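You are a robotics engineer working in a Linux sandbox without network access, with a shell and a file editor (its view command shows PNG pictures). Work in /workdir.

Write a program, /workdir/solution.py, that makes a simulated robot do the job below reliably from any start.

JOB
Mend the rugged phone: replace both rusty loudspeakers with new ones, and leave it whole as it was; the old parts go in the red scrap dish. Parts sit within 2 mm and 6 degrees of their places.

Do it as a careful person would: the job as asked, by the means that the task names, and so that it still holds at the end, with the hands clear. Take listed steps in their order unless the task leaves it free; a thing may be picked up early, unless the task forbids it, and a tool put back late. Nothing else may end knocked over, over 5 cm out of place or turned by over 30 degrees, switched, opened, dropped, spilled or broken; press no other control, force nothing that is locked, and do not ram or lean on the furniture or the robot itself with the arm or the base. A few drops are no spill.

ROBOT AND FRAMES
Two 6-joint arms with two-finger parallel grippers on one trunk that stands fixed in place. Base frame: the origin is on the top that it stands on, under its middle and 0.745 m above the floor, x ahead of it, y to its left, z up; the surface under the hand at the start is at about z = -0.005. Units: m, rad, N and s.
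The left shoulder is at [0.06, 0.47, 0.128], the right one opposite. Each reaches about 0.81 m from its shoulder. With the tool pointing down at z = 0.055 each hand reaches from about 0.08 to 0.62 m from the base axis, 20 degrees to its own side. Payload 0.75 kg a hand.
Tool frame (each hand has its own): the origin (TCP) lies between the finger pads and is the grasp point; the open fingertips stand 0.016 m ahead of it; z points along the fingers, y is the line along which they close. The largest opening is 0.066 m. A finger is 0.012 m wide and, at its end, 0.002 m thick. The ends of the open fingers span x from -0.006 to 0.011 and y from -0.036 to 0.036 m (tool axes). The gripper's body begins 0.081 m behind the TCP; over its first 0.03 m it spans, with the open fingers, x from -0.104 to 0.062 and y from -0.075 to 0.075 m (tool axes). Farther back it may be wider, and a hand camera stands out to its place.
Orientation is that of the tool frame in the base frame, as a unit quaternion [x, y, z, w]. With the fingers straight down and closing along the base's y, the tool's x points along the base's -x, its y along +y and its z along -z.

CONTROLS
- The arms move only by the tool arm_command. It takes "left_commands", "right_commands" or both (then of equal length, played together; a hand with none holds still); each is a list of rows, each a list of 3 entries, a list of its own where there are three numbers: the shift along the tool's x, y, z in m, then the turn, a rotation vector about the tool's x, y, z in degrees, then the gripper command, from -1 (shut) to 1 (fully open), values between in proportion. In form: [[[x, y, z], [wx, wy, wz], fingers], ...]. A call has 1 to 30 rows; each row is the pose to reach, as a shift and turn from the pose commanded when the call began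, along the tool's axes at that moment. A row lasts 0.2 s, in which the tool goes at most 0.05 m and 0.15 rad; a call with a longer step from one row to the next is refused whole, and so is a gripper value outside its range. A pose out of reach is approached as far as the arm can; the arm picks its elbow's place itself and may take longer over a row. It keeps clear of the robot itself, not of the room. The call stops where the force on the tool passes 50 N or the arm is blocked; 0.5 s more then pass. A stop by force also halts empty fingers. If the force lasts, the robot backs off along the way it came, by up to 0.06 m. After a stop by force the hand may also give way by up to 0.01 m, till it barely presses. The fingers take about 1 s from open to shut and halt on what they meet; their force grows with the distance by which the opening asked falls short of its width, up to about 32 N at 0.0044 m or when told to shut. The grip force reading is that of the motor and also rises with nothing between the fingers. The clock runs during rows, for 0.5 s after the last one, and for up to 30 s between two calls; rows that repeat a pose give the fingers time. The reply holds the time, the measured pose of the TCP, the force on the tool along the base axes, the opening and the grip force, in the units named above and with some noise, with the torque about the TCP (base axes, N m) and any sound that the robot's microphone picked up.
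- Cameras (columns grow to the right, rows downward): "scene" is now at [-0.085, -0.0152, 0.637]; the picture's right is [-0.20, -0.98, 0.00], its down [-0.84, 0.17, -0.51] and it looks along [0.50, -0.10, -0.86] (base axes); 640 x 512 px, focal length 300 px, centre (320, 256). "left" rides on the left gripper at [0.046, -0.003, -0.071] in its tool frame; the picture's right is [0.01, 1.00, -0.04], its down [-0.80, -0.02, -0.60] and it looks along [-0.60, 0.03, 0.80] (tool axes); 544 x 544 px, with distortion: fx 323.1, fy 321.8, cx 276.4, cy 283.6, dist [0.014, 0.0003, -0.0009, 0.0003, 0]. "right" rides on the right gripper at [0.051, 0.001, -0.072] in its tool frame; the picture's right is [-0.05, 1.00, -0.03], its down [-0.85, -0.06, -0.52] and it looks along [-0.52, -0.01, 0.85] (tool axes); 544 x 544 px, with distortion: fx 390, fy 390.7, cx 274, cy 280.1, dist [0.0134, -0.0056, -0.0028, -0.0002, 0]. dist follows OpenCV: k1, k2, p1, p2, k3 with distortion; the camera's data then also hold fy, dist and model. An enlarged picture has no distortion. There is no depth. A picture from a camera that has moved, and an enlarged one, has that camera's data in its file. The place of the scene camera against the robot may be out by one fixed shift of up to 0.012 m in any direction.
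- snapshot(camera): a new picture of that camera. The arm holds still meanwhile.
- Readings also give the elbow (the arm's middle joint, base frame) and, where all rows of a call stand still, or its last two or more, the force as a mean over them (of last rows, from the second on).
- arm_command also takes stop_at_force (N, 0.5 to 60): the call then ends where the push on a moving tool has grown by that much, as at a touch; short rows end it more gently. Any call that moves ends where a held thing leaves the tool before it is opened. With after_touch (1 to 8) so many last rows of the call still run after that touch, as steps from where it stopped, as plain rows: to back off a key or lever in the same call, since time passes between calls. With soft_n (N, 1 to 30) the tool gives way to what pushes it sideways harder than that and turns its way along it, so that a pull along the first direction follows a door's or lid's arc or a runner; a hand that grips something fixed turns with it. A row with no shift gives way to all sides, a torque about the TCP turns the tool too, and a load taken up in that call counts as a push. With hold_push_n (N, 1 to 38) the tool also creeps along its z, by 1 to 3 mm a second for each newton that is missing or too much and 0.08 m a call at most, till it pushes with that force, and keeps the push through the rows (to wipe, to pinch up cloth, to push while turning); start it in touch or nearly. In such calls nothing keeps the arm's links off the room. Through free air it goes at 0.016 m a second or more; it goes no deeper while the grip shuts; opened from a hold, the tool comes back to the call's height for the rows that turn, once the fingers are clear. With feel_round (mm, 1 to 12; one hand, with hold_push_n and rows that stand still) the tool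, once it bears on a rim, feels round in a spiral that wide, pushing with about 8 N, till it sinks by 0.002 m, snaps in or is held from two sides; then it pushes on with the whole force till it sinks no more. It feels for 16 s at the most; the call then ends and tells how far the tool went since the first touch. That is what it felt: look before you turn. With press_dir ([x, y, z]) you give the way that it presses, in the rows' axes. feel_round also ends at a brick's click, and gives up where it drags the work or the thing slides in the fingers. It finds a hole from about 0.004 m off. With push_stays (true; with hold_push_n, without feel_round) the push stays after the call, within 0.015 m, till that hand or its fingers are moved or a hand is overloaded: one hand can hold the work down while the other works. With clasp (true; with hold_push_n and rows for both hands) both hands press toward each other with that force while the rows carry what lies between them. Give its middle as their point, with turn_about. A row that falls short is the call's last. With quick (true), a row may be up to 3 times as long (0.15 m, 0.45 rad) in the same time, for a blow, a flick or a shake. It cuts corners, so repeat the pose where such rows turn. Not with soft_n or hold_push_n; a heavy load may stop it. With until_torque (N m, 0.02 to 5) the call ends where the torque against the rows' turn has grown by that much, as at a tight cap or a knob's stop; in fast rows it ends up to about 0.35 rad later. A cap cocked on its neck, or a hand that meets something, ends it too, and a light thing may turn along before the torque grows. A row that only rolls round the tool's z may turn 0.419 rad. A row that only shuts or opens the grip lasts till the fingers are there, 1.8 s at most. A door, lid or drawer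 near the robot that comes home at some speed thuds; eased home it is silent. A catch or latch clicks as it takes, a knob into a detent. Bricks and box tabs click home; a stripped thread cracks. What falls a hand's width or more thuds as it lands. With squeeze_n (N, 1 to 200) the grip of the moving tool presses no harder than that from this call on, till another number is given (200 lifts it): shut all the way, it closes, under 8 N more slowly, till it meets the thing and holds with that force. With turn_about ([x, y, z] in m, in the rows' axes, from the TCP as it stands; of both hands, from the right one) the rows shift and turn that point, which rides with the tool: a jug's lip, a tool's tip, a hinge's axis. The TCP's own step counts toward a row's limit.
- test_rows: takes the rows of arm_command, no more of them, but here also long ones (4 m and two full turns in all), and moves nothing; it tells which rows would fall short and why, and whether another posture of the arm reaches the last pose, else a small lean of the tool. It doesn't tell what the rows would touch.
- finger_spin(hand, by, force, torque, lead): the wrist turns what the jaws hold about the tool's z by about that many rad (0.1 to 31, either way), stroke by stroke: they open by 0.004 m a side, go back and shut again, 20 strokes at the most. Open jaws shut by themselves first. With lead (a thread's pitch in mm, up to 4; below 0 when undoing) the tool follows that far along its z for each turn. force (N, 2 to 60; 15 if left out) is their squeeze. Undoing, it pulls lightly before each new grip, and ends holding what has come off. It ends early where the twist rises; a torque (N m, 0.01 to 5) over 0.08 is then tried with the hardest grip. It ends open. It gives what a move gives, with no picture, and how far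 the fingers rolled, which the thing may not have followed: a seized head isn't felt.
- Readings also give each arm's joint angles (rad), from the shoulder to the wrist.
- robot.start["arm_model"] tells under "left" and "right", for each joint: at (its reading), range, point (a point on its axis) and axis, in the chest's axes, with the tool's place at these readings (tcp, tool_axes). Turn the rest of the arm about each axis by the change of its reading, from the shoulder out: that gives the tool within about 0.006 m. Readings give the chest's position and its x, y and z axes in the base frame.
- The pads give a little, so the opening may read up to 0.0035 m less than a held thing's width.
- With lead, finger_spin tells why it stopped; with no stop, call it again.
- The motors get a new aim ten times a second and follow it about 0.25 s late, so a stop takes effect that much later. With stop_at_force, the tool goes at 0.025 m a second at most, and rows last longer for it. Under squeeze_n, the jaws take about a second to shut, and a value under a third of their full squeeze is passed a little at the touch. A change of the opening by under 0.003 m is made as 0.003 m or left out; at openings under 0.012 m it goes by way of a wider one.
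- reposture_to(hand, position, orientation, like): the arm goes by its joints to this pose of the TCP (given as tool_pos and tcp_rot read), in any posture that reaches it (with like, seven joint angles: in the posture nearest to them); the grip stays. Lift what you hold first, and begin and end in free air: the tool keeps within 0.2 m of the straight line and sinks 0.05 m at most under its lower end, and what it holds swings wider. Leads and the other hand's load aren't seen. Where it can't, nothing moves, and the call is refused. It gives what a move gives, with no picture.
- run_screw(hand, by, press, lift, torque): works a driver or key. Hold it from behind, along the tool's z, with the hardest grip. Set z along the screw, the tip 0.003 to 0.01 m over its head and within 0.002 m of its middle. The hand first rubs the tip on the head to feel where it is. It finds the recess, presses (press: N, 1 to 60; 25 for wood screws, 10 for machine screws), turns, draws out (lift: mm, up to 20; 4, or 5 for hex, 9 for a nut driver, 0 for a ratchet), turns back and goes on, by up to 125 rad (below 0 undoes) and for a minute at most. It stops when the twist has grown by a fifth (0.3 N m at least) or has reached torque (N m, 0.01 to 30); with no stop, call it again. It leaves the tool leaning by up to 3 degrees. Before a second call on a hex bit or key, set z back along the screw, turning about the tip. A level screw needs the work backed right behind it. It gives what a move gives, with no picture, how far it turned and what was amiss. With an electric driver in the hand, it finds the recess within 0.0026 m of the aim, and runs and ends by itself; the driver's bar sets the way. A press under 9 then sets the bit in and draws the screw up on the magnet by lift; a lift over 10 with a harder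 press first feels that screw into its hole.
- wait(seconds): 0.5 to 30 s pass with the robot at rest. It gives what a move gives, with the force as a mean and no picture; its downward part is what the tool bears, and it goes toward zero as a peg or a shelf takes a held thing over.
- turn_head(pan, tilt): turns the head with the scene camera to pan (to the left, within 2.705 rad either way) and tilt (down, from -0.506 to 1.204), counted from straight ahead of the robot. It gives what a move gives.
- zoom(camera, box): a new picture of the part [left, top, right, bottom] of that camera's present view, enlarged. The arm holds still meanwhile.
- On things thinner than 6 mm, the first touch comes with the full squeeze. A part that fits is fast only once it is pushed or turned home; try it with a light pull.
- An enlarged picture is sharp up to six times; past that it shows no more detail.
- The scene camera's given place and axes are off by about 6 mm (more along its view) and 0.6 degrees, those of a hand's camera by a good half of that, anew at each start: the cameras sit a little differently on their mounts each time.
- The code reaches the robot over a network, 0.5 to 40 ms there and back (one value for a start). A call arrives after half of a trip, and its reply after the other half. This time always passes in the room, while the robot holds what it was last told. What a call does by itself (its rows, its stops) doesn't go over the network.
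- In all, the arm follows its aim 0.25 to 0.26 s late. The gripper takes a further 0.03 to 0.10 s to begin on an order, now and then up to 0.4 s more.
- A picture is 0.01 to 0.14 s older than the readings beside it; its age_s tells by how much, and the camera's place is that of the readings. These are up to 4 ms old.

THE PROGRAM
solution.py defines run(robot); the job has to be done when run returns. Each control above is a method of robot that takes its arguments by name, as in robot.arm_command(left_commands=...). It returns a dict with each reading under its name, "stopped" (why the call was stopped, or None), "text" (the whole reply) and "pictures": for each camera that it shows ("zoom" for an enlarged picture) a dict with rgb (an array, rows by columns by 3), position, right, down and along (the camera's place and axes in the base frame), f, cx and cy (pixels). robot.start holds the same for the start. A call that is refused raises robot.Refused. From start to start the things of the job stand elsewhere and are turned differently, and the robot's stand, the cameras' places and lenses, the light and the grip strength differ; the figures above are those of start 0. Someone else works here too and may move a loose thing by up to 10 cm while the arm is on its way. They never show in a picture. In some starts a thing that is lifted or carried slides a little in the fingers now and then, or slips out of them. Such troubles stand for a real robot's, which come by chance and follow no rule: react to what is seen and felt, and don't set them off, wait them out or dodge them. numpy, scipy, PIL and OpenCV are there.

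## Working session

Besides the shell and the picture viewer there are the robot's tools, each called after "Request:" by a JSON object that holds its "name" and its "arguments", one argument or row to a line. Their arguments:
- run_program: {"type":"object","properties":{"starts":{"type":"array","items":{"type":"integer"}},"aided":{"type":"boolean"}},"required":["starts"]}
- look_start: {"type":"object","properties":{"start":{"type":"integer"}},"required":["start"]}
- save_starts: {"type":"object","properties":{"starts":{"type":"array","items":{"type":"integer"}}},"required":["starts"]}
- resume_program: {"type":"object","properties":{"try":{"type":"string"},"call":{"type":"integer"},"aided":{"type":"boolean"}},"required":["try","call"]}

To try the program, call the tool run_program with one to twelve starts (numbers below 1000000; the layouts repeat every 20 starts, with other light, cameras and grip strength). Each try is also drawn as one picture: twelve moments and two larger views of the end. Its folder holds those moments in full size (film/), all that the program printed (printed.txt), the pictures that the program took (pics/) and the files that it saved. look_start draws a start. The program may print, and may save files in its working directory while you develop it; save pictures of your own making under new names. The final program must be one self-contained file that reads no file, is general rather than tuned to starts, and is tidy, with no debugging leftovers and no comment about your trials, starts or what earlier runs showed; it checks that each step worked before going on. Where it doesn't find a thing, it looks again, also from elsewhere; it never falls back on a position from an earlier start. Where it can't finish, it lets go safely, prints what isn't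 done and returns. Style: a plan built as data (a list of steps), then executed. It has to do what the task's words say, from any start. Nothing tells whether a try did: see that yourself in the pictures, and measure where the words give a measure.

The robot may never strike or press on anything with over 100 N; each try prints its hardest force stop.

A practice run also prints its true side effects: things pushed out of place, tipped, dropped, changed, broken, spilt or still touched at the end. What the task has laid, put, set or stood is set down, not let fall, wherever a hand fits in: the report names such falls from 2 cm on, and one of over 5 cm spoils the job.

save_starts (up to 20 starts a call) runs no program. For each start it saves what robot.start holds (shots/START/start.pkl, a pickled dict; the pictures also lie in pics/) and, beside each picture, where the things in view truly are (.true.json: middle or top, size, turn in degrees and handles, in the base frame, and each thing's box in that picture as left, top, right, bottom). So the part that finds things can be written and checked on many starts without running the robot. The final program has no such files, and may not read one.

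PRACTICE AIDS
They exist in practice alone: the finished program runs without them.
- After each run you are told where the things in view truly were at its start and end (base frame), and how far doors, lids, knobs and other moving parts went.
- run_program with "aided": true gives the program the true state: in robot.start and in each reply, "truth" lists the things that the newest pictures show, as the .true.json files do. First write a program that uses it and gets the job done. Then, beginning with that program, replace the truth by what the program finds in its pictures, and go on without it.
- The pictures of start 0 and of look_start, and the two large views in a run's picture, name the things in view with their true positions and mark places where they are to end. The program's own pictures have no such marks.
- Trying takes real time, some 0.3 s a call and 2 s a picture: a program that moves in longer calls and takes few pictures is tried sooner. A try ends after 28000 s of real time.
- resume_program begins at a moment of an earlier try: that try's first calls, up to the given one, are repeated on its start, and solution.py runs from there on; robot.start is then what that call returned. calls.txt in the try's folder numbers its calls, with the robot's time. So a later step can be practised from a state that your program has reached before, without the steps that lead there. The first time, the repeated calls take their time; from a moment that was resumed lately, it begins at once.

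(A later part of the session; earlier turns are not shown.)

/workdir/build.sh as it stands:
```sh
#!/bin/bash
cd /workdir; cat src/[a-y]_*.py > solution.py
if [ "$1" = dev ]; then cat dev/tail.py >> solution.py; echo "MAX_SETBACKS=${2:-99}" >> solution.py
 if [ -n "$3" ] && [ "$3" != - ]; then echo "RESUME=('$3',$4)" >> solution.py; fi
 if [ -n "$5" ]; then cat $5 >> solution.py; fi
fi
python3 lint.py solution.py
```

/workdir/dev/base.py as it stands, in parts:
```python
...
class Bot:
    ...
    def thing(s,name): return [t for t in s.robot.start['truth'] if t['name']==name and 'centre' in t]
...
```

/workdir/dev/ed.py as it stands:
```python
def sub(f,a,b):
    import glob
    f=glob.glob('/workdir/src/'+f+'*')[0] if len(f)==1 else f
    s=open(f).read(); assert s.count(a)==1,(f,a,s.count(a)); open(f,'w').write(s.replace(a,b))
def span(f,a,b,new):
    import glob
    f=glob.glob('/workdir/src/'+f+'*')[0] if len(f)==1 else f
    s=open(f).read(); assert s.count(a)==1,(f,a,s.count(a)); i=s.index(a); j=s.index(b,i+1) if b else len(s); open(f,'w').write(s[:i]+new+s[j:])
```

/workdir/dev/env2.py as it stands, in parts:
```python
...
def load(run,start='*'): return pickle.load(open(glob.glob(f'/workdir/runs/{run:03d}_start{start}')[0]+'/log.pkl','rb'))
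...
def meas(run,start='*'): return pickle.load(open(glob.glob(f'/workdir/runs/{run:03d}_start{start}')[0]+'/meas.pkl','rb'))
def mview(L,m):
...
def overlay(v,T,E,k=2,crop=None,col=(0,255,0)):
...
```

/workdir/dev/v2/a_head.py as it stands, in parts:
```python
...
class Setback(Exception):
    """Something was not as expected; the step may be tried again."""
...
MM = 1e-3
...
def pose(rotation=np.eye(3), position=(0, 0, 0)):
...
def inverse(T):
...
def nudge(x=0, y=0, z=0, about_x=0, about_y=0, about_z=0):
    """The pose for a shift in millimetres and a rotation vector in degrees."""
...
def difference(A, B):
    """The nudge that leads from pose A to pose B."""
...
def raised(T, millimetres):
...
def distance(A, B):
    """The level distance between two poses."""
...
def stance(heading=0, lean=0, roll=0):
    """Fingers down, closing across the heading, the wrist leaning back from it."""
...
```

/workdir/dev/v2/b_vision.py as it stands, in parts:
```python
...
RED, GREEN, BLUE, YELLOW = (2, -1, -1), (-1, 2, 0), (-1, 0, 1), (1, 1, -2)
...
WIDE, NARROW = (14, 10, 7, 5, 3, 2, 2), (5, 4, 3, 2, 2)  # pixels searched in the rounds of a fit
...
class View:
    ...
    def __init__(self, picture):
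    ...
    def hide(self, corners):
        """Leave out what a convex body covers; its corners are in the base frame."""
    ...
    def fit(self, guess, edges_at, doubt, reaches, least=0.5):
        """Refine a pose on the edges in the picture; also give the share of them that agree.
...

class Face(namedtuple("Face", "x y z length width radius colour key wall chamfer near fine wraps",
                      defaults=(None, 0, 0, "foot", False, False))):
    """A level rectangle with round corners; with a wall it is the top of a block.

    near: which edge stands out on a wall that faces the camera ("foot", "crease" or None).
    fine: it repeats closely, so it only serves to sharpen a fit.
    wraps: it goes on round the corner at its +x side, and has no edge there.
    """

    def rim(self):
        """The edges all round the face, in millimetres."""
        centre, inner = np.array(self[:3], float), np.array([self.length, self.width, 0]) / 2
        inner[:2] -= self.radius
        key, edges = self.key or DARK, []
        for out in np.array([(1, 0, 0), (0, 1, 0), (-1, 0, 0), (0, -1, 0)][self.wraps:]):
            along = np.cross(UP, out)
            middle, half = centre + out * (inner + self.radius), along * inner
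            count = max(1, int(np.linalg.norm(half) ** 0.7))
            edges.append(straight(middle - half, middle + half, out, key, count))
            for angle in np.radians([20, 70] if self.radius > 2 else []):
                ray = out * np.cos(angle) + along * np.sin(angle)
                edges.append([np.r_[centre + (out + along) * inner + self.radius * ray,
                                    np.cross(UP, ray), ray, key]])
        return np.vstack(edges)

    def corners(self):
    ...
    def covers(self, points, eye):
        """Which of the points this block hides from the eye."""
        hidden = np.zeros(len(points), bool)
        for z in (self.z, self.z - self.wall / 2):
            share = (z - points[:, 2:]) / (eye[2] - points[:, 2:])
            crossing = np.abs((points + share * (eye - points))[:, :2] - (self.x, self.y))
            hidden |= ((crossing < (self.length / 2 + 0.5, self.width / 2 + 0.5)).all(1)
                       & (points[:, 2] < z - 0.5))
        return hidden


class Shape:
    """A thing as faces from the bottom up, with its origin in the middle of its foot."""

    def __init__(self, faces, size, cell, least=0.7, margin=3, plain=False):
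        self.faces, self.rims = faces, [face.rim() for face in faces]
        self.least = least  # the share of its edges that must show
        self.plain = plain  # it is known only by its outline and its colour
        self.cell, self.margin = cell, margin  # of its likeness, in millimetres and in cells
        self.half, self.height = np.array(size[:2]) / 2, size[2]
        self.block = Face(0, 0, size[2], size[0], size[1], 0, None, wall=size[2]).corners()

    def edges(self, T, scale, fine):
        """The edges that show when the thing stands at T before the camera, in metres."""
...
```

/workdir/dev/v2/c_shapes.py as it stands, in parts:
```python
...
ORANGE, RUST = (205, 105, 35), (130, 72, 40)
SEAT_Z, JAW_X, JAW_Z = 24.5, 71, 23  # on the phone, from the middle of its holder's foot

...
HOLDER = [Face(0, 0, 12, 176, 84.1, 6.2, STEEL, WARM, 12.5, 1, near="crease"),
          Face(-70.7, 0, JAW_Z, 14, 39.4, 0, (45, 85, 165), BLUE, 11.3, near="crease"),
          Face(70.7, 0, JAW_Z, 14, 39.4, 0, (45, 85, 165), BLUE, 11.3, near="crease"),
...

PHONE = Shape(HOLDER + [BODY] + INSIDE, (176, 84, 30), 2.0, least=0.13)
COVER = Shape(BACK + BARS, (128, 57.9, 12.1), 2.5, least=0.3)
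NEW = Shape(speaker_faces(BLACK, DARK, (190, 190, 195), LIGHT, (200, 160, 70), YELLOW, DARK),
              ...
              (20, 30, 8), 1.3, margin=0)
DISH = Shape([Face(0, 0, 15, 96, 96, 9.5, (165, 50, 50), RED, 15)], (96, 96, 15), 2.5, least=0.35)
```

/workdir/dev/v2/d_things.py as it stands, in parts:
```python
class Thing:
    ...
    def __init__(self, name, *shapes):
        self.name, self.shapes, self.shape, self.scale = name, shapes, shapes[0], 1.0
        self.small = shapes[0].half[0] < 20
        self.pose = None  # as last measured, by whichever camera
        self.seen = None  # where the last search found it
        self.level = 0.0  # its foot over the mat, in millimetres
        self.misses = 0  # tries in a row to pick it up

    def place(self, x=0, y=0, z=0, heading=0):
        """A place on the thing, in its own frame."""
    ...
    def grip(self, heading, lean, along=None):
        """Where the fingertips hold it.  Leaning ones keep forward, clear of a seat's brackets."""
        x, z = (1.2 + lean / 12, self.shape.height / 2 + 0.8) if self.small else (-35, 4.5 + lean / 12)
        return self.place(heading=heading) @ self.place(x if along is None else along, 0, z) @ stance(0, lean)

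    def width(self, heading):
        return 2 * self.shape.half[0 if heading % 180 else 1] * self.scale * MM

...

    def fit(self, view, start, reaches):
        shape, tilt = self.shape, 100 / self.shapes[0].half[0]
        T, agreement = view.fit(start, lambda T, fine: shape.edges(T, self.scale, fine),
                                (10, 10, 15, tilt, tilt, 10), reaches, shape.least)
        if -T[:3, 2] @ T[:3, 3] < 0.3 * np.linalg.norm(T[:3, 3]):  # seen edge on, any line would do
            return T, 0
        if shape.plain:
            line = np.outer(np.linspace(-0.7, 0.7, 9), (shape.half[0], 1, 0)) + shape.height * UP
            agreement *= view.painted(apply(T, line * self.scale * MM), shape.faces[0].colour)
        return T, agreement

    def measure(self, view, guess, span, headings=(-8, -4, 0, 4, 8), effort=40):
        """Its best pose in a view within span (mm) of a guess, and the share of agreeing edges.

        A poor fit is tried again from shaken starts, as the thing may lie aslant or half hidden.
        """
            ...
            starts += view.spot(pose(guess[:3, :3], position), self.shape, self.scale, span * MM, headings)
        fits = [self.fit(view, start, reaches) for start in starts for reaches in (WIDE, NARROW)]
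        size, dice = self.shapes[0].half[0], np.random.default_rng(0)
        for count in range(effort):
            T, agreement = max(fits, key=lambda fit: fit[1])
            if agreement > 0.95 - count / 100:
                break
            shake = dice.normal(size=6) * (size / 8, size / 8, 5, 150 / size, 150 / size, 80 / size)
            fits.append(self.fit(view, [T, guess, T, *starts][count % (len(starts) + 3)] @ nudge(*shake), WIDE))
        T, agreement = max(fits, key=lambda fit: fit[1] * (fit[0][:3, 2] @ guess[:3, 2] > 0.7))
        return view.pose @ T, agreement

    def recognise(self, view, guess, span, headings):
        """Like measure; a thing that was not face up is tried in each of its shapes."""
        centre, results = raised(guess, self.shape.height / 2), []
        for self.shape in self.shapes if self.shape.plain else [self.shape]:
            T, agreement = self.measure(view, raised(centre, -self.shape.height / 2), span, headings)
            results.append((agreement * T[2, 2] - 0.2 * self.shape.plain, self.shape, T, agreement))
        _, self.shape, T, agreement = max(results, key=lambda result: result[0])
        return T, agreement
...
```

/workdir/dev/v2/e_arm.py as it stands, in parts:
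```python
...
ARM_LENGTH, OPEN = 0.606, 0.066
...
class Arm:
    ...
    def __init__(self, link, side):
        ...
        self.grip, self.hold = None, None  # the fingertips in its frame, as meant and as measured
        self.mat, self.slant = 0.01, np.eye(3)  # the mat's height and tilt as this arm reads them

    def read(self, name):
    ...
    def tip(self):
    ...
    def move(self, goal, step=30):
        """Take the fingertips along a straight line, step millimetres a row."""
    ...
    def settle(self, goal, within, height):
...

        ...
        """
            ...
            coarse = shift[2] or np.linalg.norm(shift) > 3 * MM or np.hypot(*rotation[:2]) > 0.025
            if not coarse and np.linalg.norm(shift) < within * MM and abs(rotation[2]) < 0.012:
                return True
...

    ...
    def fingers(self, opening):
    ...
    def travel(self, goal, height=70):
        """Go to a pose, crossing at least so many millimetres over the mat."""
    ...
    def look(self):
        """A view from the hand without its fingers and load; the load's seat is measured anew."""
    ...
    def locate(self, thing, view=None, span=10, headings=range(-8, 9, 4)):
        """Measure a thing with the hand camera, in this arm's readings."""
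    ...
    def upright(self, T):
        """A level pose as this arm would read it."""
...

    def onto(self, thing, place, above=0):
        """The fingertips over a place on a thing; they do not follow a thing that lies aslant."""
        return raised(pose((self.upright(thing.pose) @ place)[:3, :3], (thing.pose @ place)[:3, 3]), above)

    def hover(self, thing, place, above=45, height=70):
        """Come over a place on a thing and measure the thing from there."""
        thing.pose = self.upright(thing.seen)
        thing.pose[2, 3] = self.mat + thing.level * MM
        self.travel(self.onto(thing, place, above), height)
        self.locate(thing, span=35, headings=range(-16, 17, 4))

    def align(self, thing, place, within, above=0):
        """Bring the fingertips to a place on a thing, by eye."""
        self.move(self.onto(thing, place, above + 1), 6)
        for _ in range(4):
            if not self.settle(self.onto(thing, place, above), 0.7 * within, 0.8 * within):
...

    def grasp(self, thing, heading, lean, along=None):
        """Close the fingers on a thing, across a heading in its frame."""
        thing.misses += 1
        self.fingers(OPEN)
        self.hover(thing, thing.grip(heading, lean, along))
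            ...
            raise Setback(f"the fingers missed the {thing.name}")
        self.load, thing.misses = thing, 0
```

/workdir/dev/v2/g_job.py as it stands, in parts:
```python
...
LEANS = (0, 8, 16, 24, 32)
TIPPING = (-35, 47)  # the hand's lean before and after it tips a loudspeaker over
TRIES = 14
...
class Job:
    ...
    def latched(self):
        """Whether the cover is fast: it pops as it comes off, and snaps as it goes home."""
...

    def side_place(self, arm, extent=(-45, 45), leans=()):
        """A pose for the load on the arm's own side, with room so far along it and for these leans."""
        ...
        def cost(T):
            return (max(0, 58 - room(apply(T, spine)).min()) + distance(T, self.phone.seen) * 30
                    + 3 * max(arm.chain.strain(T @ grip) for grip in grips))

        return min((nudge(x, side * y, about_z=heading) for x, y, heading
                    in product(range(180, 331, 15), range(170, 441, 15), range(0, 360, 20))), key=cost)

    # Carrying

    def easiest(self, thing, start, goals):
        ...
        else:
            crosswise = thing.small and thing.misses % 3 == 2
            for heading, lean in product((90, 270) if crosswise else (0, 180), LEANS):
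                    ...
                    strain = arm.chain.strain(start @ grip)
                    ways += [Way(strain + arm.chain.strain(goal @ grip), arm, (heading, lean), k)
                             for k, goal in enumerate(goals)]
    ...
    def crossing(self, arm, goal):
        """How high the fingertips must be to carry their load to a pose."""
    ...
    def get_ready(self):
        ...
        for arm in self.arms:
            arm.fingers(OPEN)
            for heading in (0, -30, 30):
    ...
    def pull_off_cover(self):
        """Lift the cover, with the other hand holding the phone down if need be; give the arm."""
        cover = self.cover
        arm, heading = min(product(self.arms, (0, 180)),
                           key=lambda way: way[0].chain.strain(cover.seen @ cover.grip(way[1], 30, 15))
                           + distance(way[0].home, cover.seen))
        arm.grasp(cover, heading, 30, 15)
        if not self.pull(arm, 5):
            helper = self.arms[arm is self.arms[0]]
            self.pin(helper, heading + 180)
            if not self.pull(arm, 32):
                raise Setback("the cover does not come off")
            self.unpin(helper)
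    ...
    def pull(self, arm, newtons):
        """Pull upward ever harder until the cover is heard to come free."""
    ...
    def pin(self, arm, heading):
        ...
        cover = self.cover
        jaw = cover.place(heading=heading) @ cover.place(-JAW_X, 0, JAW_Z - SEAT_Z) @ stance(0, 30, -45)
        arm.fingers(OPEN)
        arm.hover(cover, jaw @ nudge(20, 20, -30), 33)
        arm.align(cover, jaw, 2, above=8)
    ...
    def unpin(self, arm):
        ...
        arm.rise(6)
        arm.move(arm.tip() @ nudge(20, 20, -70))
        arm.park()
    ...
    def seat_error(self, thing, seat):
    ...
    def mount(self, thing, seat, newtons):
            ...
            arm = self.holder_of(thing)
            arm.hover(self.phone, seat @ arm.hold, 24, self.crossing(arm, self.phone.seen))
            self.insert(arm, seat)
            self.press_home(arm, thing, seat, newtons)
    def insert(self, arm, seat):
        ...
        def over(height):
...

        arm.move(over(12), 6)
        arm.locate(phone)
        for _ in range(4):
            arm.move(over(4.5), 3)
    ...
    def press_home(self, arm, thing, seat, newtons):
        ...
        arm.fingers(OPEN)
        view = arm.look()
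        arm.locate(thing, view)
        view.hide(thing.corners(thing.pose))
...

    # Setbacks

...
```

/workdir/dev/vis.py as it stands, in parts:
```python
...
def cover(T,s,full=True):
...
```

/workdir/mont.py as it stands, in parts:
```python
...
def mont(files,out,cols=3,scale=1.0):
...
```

```bash
cd /workdir && python3 - <<'E'
exec(open('dev/ed.py').read())
# vision
sub('b','''class Face(namedtuple("Face", "x y z length width radius colour key wall chamfer near fine wraps",
                      defaults=(None, 0, 0, "foot", False, False))):''','''class Face(namedtuple("Face", "x y z length width radius colour key wall chamfer near fine wraps density",
                      defaults=(None, 0, 0, "foot", False, False, 1))):''')
sub('b','''and has no edge there.
''','''and has no edge there.
    density: how closely its edges are probed.
''')
sub('b','count = max(1, int(np.linalg.norm(half) ** 0.7))','count = max(1, int(self.density * np.linalg.norm(half) ** 0.7))')
sub('b','def __init__(self, faces, size, cell, least=0.7, margin=3, plain=False):','def __init__(self, faces, size, cell, least=0.7, tilt=10, margin=3, plain=False):')
sub('b','''        self.plain = plain ''','''        self.tilt = tilt  # by how many degrees it may tilt between two looks
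        self.plain = plain ''')
span('c','          Face(-70.7','          Face(83','''          *(Face(x, 0, JAW_Z, 14, 39.4, 0, (45, 85, 165), BLUE, 11.3, near="crease", density=2)
            for x in (-JAW_X, JAW_X)),
''')
sub('c','24.5, 71, 23','24.5, 70.7, 23')
sub('c','2.0, least=0.13)','2.0, least=0.1, tilt=0.3)')
sub('c','2.5, least=0.3)','2.5, least=0.3, tilt=1.5)')
sub('c','2.5, least=0.35)','2.5, least=0.35, tilt=2)')
sub('d','''        shape, tilt = self.shape, 100 / self.shapes[0].half[0]
''','''        shape = self.shape
''')
sub('d','(10, 10, 15, tilt, tilt, 10)','(10, 10, 15, shape.tilt, shape.tilt, 10)')
sub('d','(-35, 4.5 + lean / 12)','(-50, 4.5 + lean / 12)')
sub('d','self.misses = 0  # tries in a row to pick it up','self.misses = []  # the failed tries to pick it up, each as an arm and a heading')
sub('d','''        """Where the fingertips hold it.  Leaning ones keep forward, clear of a seat's brackets."""
''','''        """Where the fingertips hold it.

        On a loudspeaker leaning ones keep forward, clear of the seat's brackets.
        The cover is held near its end, so that the hand camera sees past it.
        """
''')
span('d','        size, dice =','        return view.pose @ T','''        size, dice = self.shapes[0].half[0], np.random.default_rng(0)
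        sight = guess[:3, 3] / np.linalg.norm(guess[:3, 3])

        def merit(fit):
            T, agreement = fit
            stray = np.linalg.norm(np.cross(T[:3, 3], sight)) / (span * MM)
            return agreement * (T[:3, 2] @ guess[:3, 2] > 0.7) - 0.1 * stray ** 2

        for count in range(effort):
            T, agreement = max(fits, key=merit)
            if agreement > 0.95 - count / 100:
                break
            shake = dice.normal(size=6) * np.r_[size / 8, size / 8, 5, [1.5 * self.shape.tilt] * 2, 80 / size]
            start = [T, guess, T, *starts][count % (len(starts) + 3)]
            fits.append(self.fit(view, start @ nudge(*shake), WIDE))
        T, agreement = max(fits, key=merit)
''')
# arm
sub('e','self.mat, self.slant = 0.01, np.eye(3)','self.mat, self.slant = 0.0, np.eye(3)')
sub('e','abs(rotation[2]) < 0.012:','abs(rotation[2]) < 0.014 * within:')
span('e','    def onto(','    def align(','''    def onto(self, thing, place, above=0):
        """The fingertips over a place on a thing; they do not follow a small one that lies aslant."""
        base = self.upright(thing.pose) if thing.small else thing.pose
        return raised(pose((base @ place)[:3, :3], (thing.pose @ place)[:3, 3]), above)

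    def hover(self, thing, place, above=45, height=70):
        """Stand off from a place on a thing, with that place in view, and measure the thing."""
        thing.pose = self.upright(thing.seen)
        thing.pose[2, 3] = self.mat + thing.level * MM
        goal = thing.pose @ place
        back = goal @ nudge(12, 0, above / goal[2, 2])
        self.travel(pose(back[:3, :3], np.r_[back[:2, 3], goal[2, 3] + above * MM]), height)
        self.locate(thing, span=35, headings=range(-16, 17, 4))

''')
sub('e','        thing.misses += 1\n','        thing.misses.append((self, heading))\n')
sub('e','self.load, thing.misses = thing, 0','self.load, thing.misses = thing, []')
# job
span('g','        return min((nudge(x, side * y','    # Carrying','''        foot = nudge(*arm.chain.shoulder[:2] / MM)
        return min((foot @ nudge(about_z=-side * bearing) @ nudge(reach, about_z=heading)
                    for bearing, reach, heading
                    in product(range(0, 70, 3), range(200, 350, 15), range(0, 360, 20))), key=cost)

''')
sub('g','extent=(-45, 45)','extent=(-40, 40)')
sub('g','max(0, 58 - room','max(0, 62 - room')
span('g','            crosswise = thing.small','                    ways += [','''            crosswise = thing.small and thing.misses and thing.level < SEAT_Z * thing.scale
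            for heading, lean in product((0, 180, 90, 270) if crosswise else (0, 180), LEANS):
                grip = thing.grip(heading, lean)
                for arm in self.arms:
                    strain = (arm.chain.strain(start @ grip) + 3 * thing.misses.count((arm, heading))
                              + 5 * bool(heading % 180))
''')
span('g','        cover = self.cover\n        arm, heading = min(','        if not self.pull(arm, 5)','''        cover = self.cover

        def cost(way):
            arm, heading, (lean, along) = way
            return (arm.chain.strain(cover.seen @ cover.grip(heading, lean, along)) - along / 20
                    + distance(arm.home, cover.seen @ cover.place(heading=heading) @ cover.place(-JAW_X)) * 20)

        arm, heading, grip = min(product(self.arms, (0, 180), PULLING), key=cost)
        arm.grasp(cover, heading, *grip)
''')
sub('g','TIPPING = ','PULLING = ((30, 15), (24, 5), (16, -10))  # leans and places on the cover that leave the other hand room\nTIPPING = ')
span('g','        jaw = cover.place(heading=heading)','        arm.fingers(OPEN)','''        top = cover.place(heading=heading) @ cover.place(-JAW_X, 0, JAW_Z - SEAT_Z)
        jaw = min((top @ stance(swing, 30, swing + roll) for swing, roll in product((0, -25, 25), (-45, 45))),
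                  key=lambda place: arm.chain.strain(cover.seen @ place) + 2 * abs(place[1, 2]))
''')
sub('g','arm.hover(cover, jaw @ nudge(20, 20, -30), 33)','arm.hover(cover, jaw, 50)')
sub('g','arm.move(arm.tip() @ nudge(20, 20, -70))','arm.move(arm.tip() @ nudge(20, 0, -70))')
sub('g','''            arm.hover(self.phone, seat @ arm.hold, 24, self.crossing(arm, self.phone.seen))
''','''            aside = 0 if thing.small else -55 * np.sign(self.phone.seen[0, 1])  # the cover hides the phone
            arm.hover(self.phone, seat @ nudge(y=aside) @ arm.hold, 24, self.crossing(arm, self.phone.seen))
''')
sub('g','''        arm.move(over(12), 6)
        arm.locate(phone)
''','''        for aside in (0,) if thing.small else (0.3, 0):
            arm.move(pose(position=aside * (arm.tip() - over(12))[:3, 3]) @ over(12), 8)
            arm.locate(phone)
''')
span('g','        view = arm.look()\n        arm.locate(thing, view)','    # Setbacks','''        if not (self.sits_right(arm, thing, seat) if thing.small else self.latched()):
            raise Setback(f"the {thing.name} does not sit right")
        self.pressed.add(thing)

    def sits_right(self, arm, speaker, seat):
        view = arm.look()
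        arm.locate(speaker, view)
        view.hide(speaker.corners(speaker.pose))
        arm.locate(self.phone, view)
        return (self.seat_error(speaker, seat) < (1.5, 1.5, 1, 3.5, 6, 4)).all()

''')
E
./build.sh dev 8; for a in "35 8" "35 9" "35 12" "34 4"; do python3 dev/redo.py $a; done
```

```text
2 scene DISH 1.00 -> 1.00 [ 1.4 -0.2  1.9 -0.1 -0.   0. ] 0.1s
4 scene NEW 0.93 -> 0.93 [-0.1 -2.4  4.5 -0.8 -0.4  0. ] 0.1s
5 scene NEW 0.93 -> 0.93 [-0.1 -1.8  3.1 -0.5 -0.1 -0. ] 0.2s
6 scene NEW 0.93 -> 0.93 [-0.5 -1.5  3.5 -0.8  0.4 -0. ] 0.1s
7 scene NEW 0.93 -> 0.93 [-0.3 -1.1  2.4 -0.5  0.1 -0. ] 0.2s
21 scene RUSTY 1.00 -> 1.00 [ 0.6 -1.6 -2.6 -0.4 -0.2  0. ] 0.1s
30 scene DISH 0.95 -> 0.93 [-3.6  0.3 -1.6  1.  -7.6 -0.5] 0.1s
32 scene RUSTY 1.00 -> 1.00 [-0.1 -1.  -1.7 -0.2 -0.  -0. ] 0.1s
44 scene RUSTY 1.00 -> 1.00 [ 0.1 -1.2  2.3 -0.4 -0.1 -0. ] 0.1s
55 scene RUSTY 0.92 -> 0.95 [ 0.2  1.7 -3.   0.5 -0.1 -0.1] 0.1s
56 scene RUSTY 1.00 -> 1.00 [-0.1 -1.7 -2.8 -0.6 -0.1  0.1] 0.1s
58 scene NEW 0.93 -> 0.93 [ 0.1  1.  -1.8  0.3  0.1 -0. ] 0.2s
73 left NEW 0.80 -> 0.84 [-0.4  0.1  0.2  0.5  1.9  0.2] 0.2s
77 scene NEW 0.90 -> 0.90 [ 0.9 -1.6  2.6 -0.4  0.   0.1] 0.2s
78 scene NEW 0.93 -> 0.93 [-0.2 -0.9  2.  -0.4  0.1  0. ] 0.2s
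80 scene NEW 0.90 -> 0.90 [ 0.6 -1.1  1.8 -0.3  0.1  0.1] 0.2s
106 left NEW 0.80 -> 0.84 [ 0.2  0.1 -0.4  0.4 -2.5 -0.2] 0.2s
109 scene NEW 0.90 -> 0.90 [ 0.6 -1.1  1.8 -0.3  0.1  0.1] 0.2s
110 scene NEW 0.90 -> 0.90 [-0.4  1.3  2.1  0.3 -0.4  0.1] 0.2s
121 left PHONE 0.58 -> 0.96 [ 0.   0.  -0.2 -0.   0.   0. ] 0.2s
135 total 25 s
2 scene DISH 1.00 -> 1.00 [-1.2  0.9  2.   0.3  0.1  0.1] 0.1s
4 scene NEW 0.93 -> 0.93 [-0.9 -1.9  4.2 -0.8 -0.1 -0.1] 0.1s
5 scene NEW 0.93 -> 0.93 [-0.4 -1.   2.1 -0.4 -0.  -0.1] 0.2s
6 scene NEW 0.93 -> 0.93 [-0.8 -3.1  5.3 -0.8  0.2 -0.1] 0.1s
7 scene NEW 0.93 -> 0.93 [-0.5 -2.1  3.4 -0.6  0.  -0. ] 0.2s
30 scene RUSTY 1.00 -> 1.00 [-1.   2.1 -3.5  0.5  0.2 -0. ] 0.1s
31 scene RUSTY 1.00 -> 1.00 [-0.9  0.8  1.7  0.3 -0.1  0.1] 0.1s
43 scene RUSTY 1.00 -> 1.00 [ 0.2 -1.3  2.7 -0.5 -0.   0.1] 0.1s
54 scene RUSTY 1.00 -> 1.00 [ 0.8 -0.8  1.6 -0.3 -0.1  0. ] 0.2s
58 scene NEW 0.93 -> 0.93 [-0.7 -3.1  5.1 -0.8  0.3 -0. ] 0.2s
79 scene NEW 0.97 -> 0.95 [ 0.6 -1.3  2.1 -0.3 -0.1  0.1] 0.2s
81 scene NEW 0.93 -> 0.93 [-0.7 -1.7  3.5 -0.7  0.1 -0.1] 0.2s
82 scene NEW 0.95 -> 0.95 [-0.7  1.4 -2.3  0.4  0.2 -0. ] 0.2s
107 left NEW 0.82 -> 0.83 [ 0.  -0.3 -0.8 -1.8 -1.9  0.4] 0.2s
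110 scene NEW 0.90 -> 0.90 [-0.8  2.7  4.4  0.7  0.   0.1] 0.2s
120 right PHONE 0.84 -> 0.73 [-0.   1.   2.   0.7  1.2 -0.5] 1.1s
132 right PHONE 0.43 -> 0.47 [ 6.7 -3.9  7.6  1.1  2.5  1.3] 1.5s
134 total 28 s
0 scene COVER 0.80 -> 0.80 [-0.5  1.3 -1.9  0.7  0.4  0.3] 0.2s
2 scene DISH 1.00 -> 1.00 [-1.3  0.5  1.7  0.5 -0.   0. ] 0.1s
4 scene NEW 0.98 -> 0.98 [-1.3 -2.6  4.9 -0.8  0.5 -0.1] 0.1s
6 scene NEW 1.00 -> 1.00 [ 1.4 -0.2  2.  -0.3 -0.2  0.2] 0.1s
20 scene RUSTY 1.00 -> 1.00 [-0.6  1.2 -1.6  0.3 -0.1 -0.1] 0.1s
21 scene RUSTY 1.00 -> 1.00 [ 0.4 -1.4 -1.8 -0.3  0.1 -0.1] 0.1s
31 scene DISH 0.96 -> 0.95 [-3.4  0.4  1.5  1.4 -5.4  1.1] 0.1s
37 scene RUSTY 1.00 -> 1.00 [ 0.4  1.2  1.9  0.2 -0.1 -0. ] 0.1s
44 right DISH 1.00 -> 0.85 [ 3.8 11.4 -8.8  2.2 -0.  -0. ] 0.2s
47 scene RUSTY 1.00 -> 0.97 [-0.5 -1.3  1.9 -0.2  0.1 -0. ] 0.1s
50 scene NEW 0.98 -> 0.98 [ 0.4  0.9 -1.6  0.2 -0.2  0. ] 0.1s
75 scene NEW 0.98 -> 0.98 [-0.4 -1.   1.7 -0.2  0.1 -0. ] 0.1s
76 scene NEW 0.88 -> 0.88 [ 0.9 -1.7  2.4 -0.3 -0.   0.1] 0.2s
78 scene NEW 0.98 -> 0.98 [ 0.4  0.9 -1.7  0.3 -0.2  0. ] 0.1s
79 scene NEW 0.88 -> 0.88 [ 1.  -1.9  2.7 -0.3 -0.   0.1] 0.2s
105 scene NEW 0.92 -> 0.92 [-0.5  1.6  2.1  0.3  0.1  0. ] 0.2s
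109 right NEW 0.85 -> 0.83 [ 0.2  0.2  0.4  1.7 -2.5  0.5] 0.2s
124 scene NEW 0.92 -> 0.92 [-0.6  1.7  2.4  0.3  0.1  0. ] 0.2s
134 right PHONE 0.69 -> 0.94 [-7.8 -0.4 -0.1  0.2 -0.2  0.4] 0.3s
136 right PHONE 0.52 -> 0.77 [ 4.5  2.1  2.3 -0.6  1.6 -1.7] 0.8s
139 right PHONE 0.68 -> 1.00 [-8.2 -0.2  1.2  0.1  0.9  0.2] 0.3s
141 right PHONE 0.55 -> 0.77 [ 4.7  0.1  0.4 -0.5  0.3 -0.2] 0.8s
144 right PHONE 0.71 -> 0.98 [-8.3 -0.   1.6  0.   1.1  0. ] 0.3s
146 right PHONE 0.55 -> 0.98 [-0.2  0.2  1.  -0.2  0.6 -0.2] 0.2s
149 right PHONE 0.73 -> 0.98 [-8.3 -0.2  1.   0.4  0.6  0.3] 0.5s
151 right PHONE 0.52 -> 0.80 [-1.  -0.1  2.7  0.9  2.   0.3] 0.7s
154 right PHONE 0.66 -> 0.94 [-7.7 -0.2 -0.9  0.4 -0.9  0.3] 0.5s
156 right PHONE 0.41 -> 0.71 [ 0.6 -1.2 -0.6 -0.  -0.5  0.9] 0.9s
159 right PHONE 0.69 -> 0.94 [-7.7  0.  -1.   0.4 -0.8  0.1] 0.5s
161 right PHONE 0.54 -> 0.75 [ 4.5  0.1 -2.8 -0.5 -2.3 -0.2] 0.8s
164 right PHONE 0.66 -> 0.98 [-7.7 -0.  -1.   0.5 -0.8  0.1] 0.5s
166 right PHONE 0.44 -> 0.66 [-1.8  0.1  5.4 -0.2  4.1 -0.1] 1.1s
169 right PHONE 0.68 -> 0.98 [-7.7 -0.1 -0.9  0.4 -0.8  0.2] 0.5s
171 right PHONE 0.52 -> 0.71 [-1.   1.3  1.9  0.3  1.3 -0.9] 1.0s
172 total 46 s
0 scene COVER 0.84 -> 0.85 [ 2.3 -4.4  7.5  0.4 -2.1 -1.3] 0.2s
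2 scene DISH 1.00 -> 1.00 [ 2.4 -1.   3.3 -0.3 -0.2  0.1] 0.1s
3 scene DISH 0.96 -> 0.93 [ 0.9 -0.7  1.7 -0.1 -0.4 -0.1] 0.1s
4 scene NEW 1.00 -> 1.00 [ 0.6  1.7  3.4  0.7 -0.2 -0.1] 0.1s
5 scene NEW 1.00 -> 1.00 [ 0.3  0.9  1.8  0.3 -0.1  0. ] 0.1s
7 scene NEW 0.93 -> 0.93 [-0.1 -1.9  2.9 -0.4  0.1  0. ] 0.2s
19 scene RUSTY 1.00 -> 1.00 [ 0.6 -1.2 -1.9 -0.3  0.  -0.1] 0.1s
29 scene RUSTY 1.00 -> 1.00 [ 0.7 -1.1  1.7 -0.2  0.1  0.1] 0.1s
30 scene RUSTY 1.00 -> 1.00 [ 0.6  1.4  2.1  0.3 -0.1  0. ] 0.1s
33 scene RUSTY 1.00 -> 1.00 [-1.   1.5 -2.3  0.4  0.2 -0. ] 0.1s
34 scene RUSTY 1.00 -> 1.00 [ 1.   2.3  3.5  0.4 -0.2  0. ] 0.1s
42 scene RUSTY 1.00 -> 1.00 [ 0.3 -1.5  2.8 -0.5 -0.   0. ] 0.1s
49 right RUSTY 0.74 -> 0.74 [ 0.  -0.  -0.  -0.1 -0.1 -0. ] 0.3s
53 scene RUSTY 0.95 -> 0.97 [-0.9 -2.   3.  -0.4 -0.1 -0.1] 0.1s
54 scene RUSTY 1.00 -> 0.97 [ 0.6  1.5  2.3  0.4 -0.2 -0. ] 0.1s
56 scene NEW 1.00 -> 1.00 [-0.3 -0.8 -1.7 -0.3  0.1  0. ] 0.1s
79 scene NEW 0.88 -> 0.88 [ 1.7 -2.5  3.9 -0.6 -0.1  0.1] 0.2s
82 scene NEW 0.88 -> 0.88 [-1.   1.5 -2.4  0.4  0.  -0.1] 0.2s
107 scene NEW 0.92 -> 0.92 [-0.6  1.2  1.9  0.3 -0.   0. ] 0.2s
108 scene NEW 0.88 -> 0.88 [-1.2  1.8 -2.9  0.5 -0.2 -0.2] 0.2s
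128 total 24 s
```

```bash
cd /workdir && python3 - <<'E'
exec(open('dev/ed.py').read())
sub('b','# by how many degrees it may tilt between two looks','# the doubt in its tilt, in degrees for each centimetre of doubt in its place')
sub('d','def fit(self, view, start, reaches):','def fit(self, view, start, reaches, tilt):')
sub('d','(10, 10, 15, shape.tilt, shape.tilt, 10)','(10, 10, 15, tilt, tilt, 10)')
sub('d','''        fits = [self.fit(view, start, reaches) for start in starts for reaches in (WIDE, NARROW)]
        size, dice = self.shapes[0].half[0], np.random.default_rng(0)
        sight = guess[:3, 3] / np.linalg.norm(guess[:3, 3])
''','''        size, tilt = self.shapes[0].half[0], min(10, self.shape.tilt * span / 10)
        fits = [self.fit(view, start, reaches, tilt) for start in starts for reaches in (WIDE, NARROW)]
        sight, dice = guess[:3, 3] / np.linalg.norm(guess[:3, 3]), np.random.default_rng(0)
''')
sub('d','np.r_[size / 8, size / 8, 5, [1.5 * self.shape.tilt] * 2, 80 / size]','(size / 8, size / 8, 5, 1.5 * tilt, 1.5 * tilt, 80 / size)')
sub('d','start @ nudge(*shake), WIDE))','start @ nudge(*shake), WIDE, tilt))')
sub('b','least=0.7, tilt=10,','least=0.7, tilt=13,')
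sub('c','least=0.3, tilt=1.5)','least=0.3, tilt=2)')
sub('c','least=0.35, tilt=2)','least=0.35, tilt=0.6)')
E
./build.sh dev 8; python3 dev/redo.py 35 9 120 121 122 123; python3 dev/redo.py 35 12 44; ./tr 35 12 | grep -B6 -A3 " m44 "; python3 rv.py 35:12:44,134,136 35:9:120,121,122
```

```text
120 right PHONE 0.84 -> 0.83 [ 0.2 -0.3 -0.3  0.  -0.3  0.3] 0.8s
121 right COVER 0.94 -> 0.94 [-0. -0. -0. -0.  0. -0.] 0.1s
122 right PHONE 0.76 -> 0.76 [-0.1 -0.   0.7 -0.1  0.5  0. ] 1.0s
123 right COVER 0.95 -> 0.95 [-0. -0.  0. -0. -0. -0.] 0.1s
134 total 2 s
44 right DISH 1.00 -> 0.85 [ 3.8 11.4 -8.8  2.2 -0.   0. ] 0.2s
172 total 0 s
148 m40 right RUSTY 1.0 [-0.3 0.8 0 -0.1 -0.1 -0.1]
150 settle 1 [-0.5 0.4 -0.3] [0 0.1 -0.1]
151 m41 right RUSTY 0.93 [0 0.1 0.2 0 -0.1 0 ]
152 grasp w 0.0302 of 31.5 hold [0.1 0.7 0.5 0 0 -0.1] head 180 lean 24 q [ 1. 0.8 1. 0.1 0.9 -0.2]
154 m42 right RUSTY 0.94 [-1.2 -0.7 1.9 0.2 0.5 -0.3]
158 m43 right RUSTY 0.91 [0 0 0 -0.2 0.1 0.1]
158 m44 right DISH 1.0 [-9.3 0.3 5.2 0 -0.4 -3. ]
167 lower 31.2/2 29.4/3 27.8/3 25.4/2 23.6/3 21.6/4 20.3/7 20.1/8
170 == scrap 2
174 m45 scene PHONE 0.83 [-2.3 5.6 -8.6 -0.1 -0.7 0 ]
44 0.85 [ 0.28 -0.18 -0.01] 0.9986630830088027
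134 0.9292035398230087 [ 0.35  0.03 -0.  ] 0.9996601960636279
136 0.7692307692307692 [ 0.35  0.02 -0.  ] 0.9997149152635164
120 0.8275862068965517 [0.25 0.14 0.  ] 0.9997193501173968
121 0.9433333333333334 [0.25 0.14 0.04] 0.9995935842678818
122 0.7580645161290323 [0.25 0.14 0.  ] 0.9995949567336048
```

View /workdir/tmp/a.png

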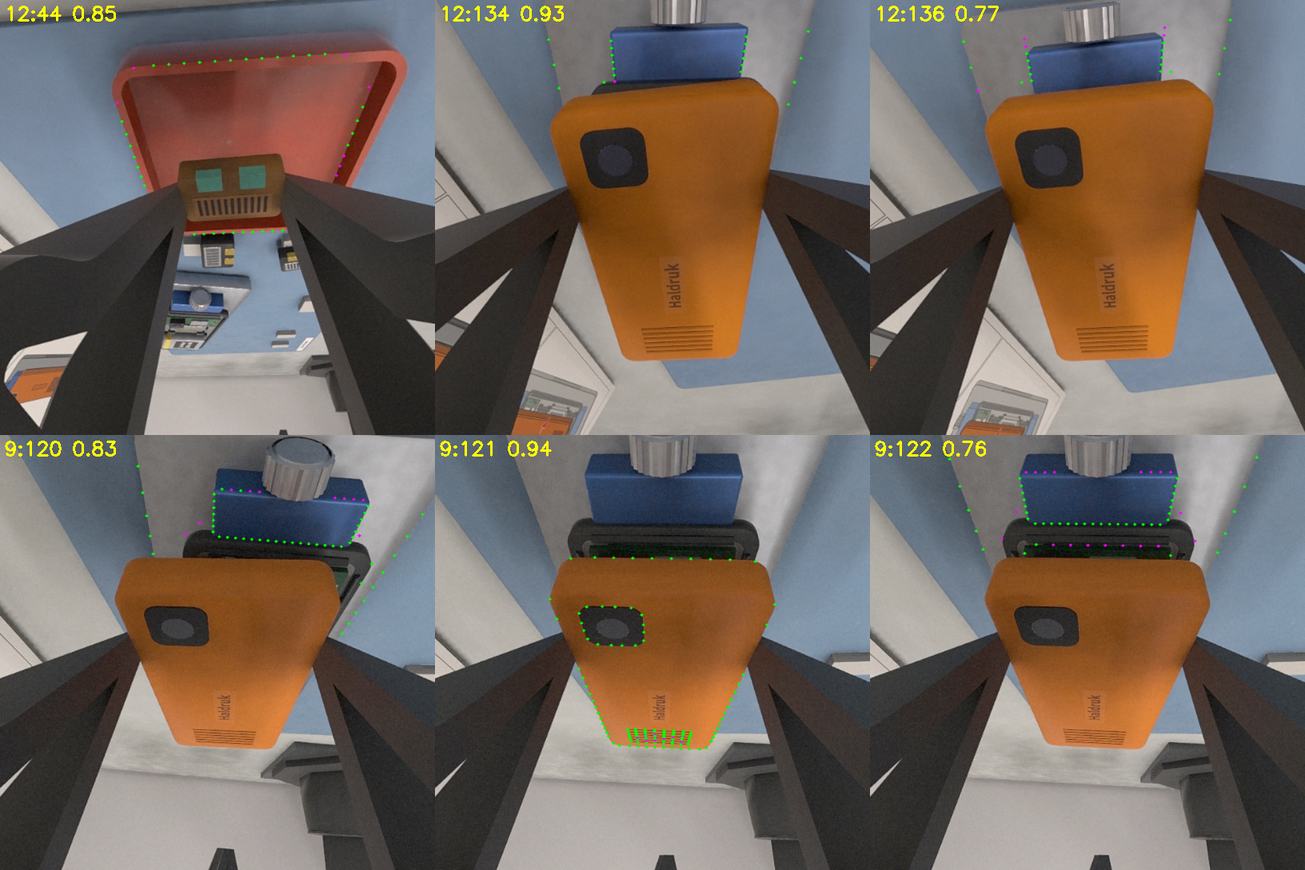

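```bash
cd /workdir && python3 - <<'E'
exec(open('dev/ed.py').read())
sub('b','& (points[:, 2] < z - 0.5))','& (points[:, 2] < z - 2))')
E
cat > tmp/jaw.py <<'E'
exec(open('/workdir/dev/env2.py').read())
def variant(near):
    F=[f._replace(near=near) if f.density==2 else f for f in PHONE.faces]
    return Shape(F,(176,84,30),2.0,least=0.1,tilt=0.3)
V=[variant('crease'),variant('foot')]
for run,st in [(34,1),(34,3),(34,4),(34,5),(35,8),(35,9),(35,10),(35,11),(35,12)]:
    L=load(run,st); M=meas(run,st); R={'scene':[],'sp':[],'cov':[]}
    for k,m in enumerate(M):
        if m['shape']!='PHONE' or m['q']<.45: continue
        kind='scene' if L[m['idx']][1]['camera']=='scene' else 'cov' if M[k-1]['shape']=='COVER' else 'sp'
        if len(R[kind])>=4: continue
        v,t=mview(L,m); o=[]
        for s in V:
            t.shape=s; o.append(t.fit(v,inverse(v.pose)@m['T'],WIDE,1))
        R[kind].append([o[0][1],o[1][1],*difference(o[0][0],o[1][0])])
    for kind in R: print(st,kind,np.mean(R[kind],0))
E
python3 tmp/jaw.py
```

```text
1 scene [ 0.87  0.84 -0.18  0.45 -0.59  0.    0.1   0.06]
1 sp [ 0.83  0.87 -0.12  0.02  0.06  0.03 -0.04  0.01]
1 cov [ 0.7   0.76 -0.82 -0.03 -0.09  0.1  -0.06  0.04]
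3 scene [ 0.92  0.9   0.    0.04 -0.05 -0.02  0.    0.01]
3 sp [ 0.82  0.87  0.07  0.01 -0.03  0.    0.01  0.  ]
3 cov [ 0.88  0.83 -0.15  0.07  0.67  0.    0.59 -0.06]
4 scene [ 0.86  0.85 -0.12  0.19 -0.29 -0.    0.04  0.03]
4 sp [ 0.83  0.82  0.41 -0.01 -0.1  -0.01  0.05  0.01]
4 cov [ 0.92  0.91  0.08  0.01  0.07 -0.01 -0.04  0.01]
5 scene [ 0.88  0.87 -0.21  0.38 -0.52  0.    0.07  0.05]
5 sp [ 0.85  0.88 -0.08 -0.01  0.   -0.01 -0.05 -0.  ]
5 cov [ 0.73  0.84 -1.09  0.03  0.27  0.02  0.23 -0.02]
8 scene [ 0.87  0.84 -0.12  0.23 -0.37  0.01  0.06  0.03]
8 sp [ 0.83  0.8   0.16 -0.   -0.03  0.01  0.02 -0.01]
8 cov [ 0.94  0.79  0.64 -0.08 -0.03  0.05  0.06 -0.08]
9 scene [ 0.9   0.89 -0.19  0.41 -0.63  0.    0.12  0.07]
9 sp [ 0.85  0.84  0.23  0.01 -0.06  0.01  0.04  0.  ]
9 cov [ 0.77  0.65 -0.66  0.05  0.17 -0.02  0.14 -0.05]
10 scene [ 0.85  0.81 -0.86  0.84 -1.45  0.08  0.18  0.1 ]
10 sp [ 0.78  0.79 -0.08 -0.02  0.05 -0.03 -0.02 -0.01]
10 cov [ 0.84  0.88  0.01 -0.01  0.02  0.   -0.02 -0.01]
11 scene [ 0.88  0.75  1.29  3.03 -3.59  0.1  -0.36 -0.32]
11 sp [ 0.86  0.86  0.01 -0.   -0.02 -0.01 -0.05  0.  ]
11 cov [ 0.75  0.87  0.25 -0.11  0.74 -0.01 -0.68 -0.08]
12 scene [ 0.83  0.79 -0.33  0.63 -0.87 -0.02  0.15  0.11]
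12 sp [ 0.89  0.89  0.   -0.    0.   -0.   -0.   -0.  ]
12 cov [ 0.64  0.68 -0.51 -0.05 -0.08  0.01 -0.13  0.04]
```

```bash
cd /workdir && cat > tmp/jaw2.py <<'E'
exec(open('/workdir/dev/env2.py').read())
ims=[]
for run,st in [(34,1),(34,3),(34,4),(34,5),(35,8),(35,9),(35,10),(35,11),(35,12)]:
    L=load(run,st); M=meas(run,st)
    ks=[k for k,m in enumerate(M) if m['shape']=='PHONE' and m['q']>.45 and L[m['idx']][1]['camera']!='scene' and M[k-1]['shape']=='COVER']
    k=ks[0]; m=M[k]; v,t=mview(L,m); T,q=t.measure(v,m['T'],15); T=inverse(v.pose)@T
    im=overlay(v,T,t.shape.edges(T,t.scale,True),2)[:330]; cv2.putText(im,f'{st}:{k} {q:.2f} {inverse(T)[:3,3]*1e3/t.scale}',(5,25),0,.7,(255,255,0),2); ims.append(im[:,100:1000])
mont(ims[:8],'tmp/a.png',2,1)
E
python3 tmp/jaw2.py
```

```text
(no output)
```

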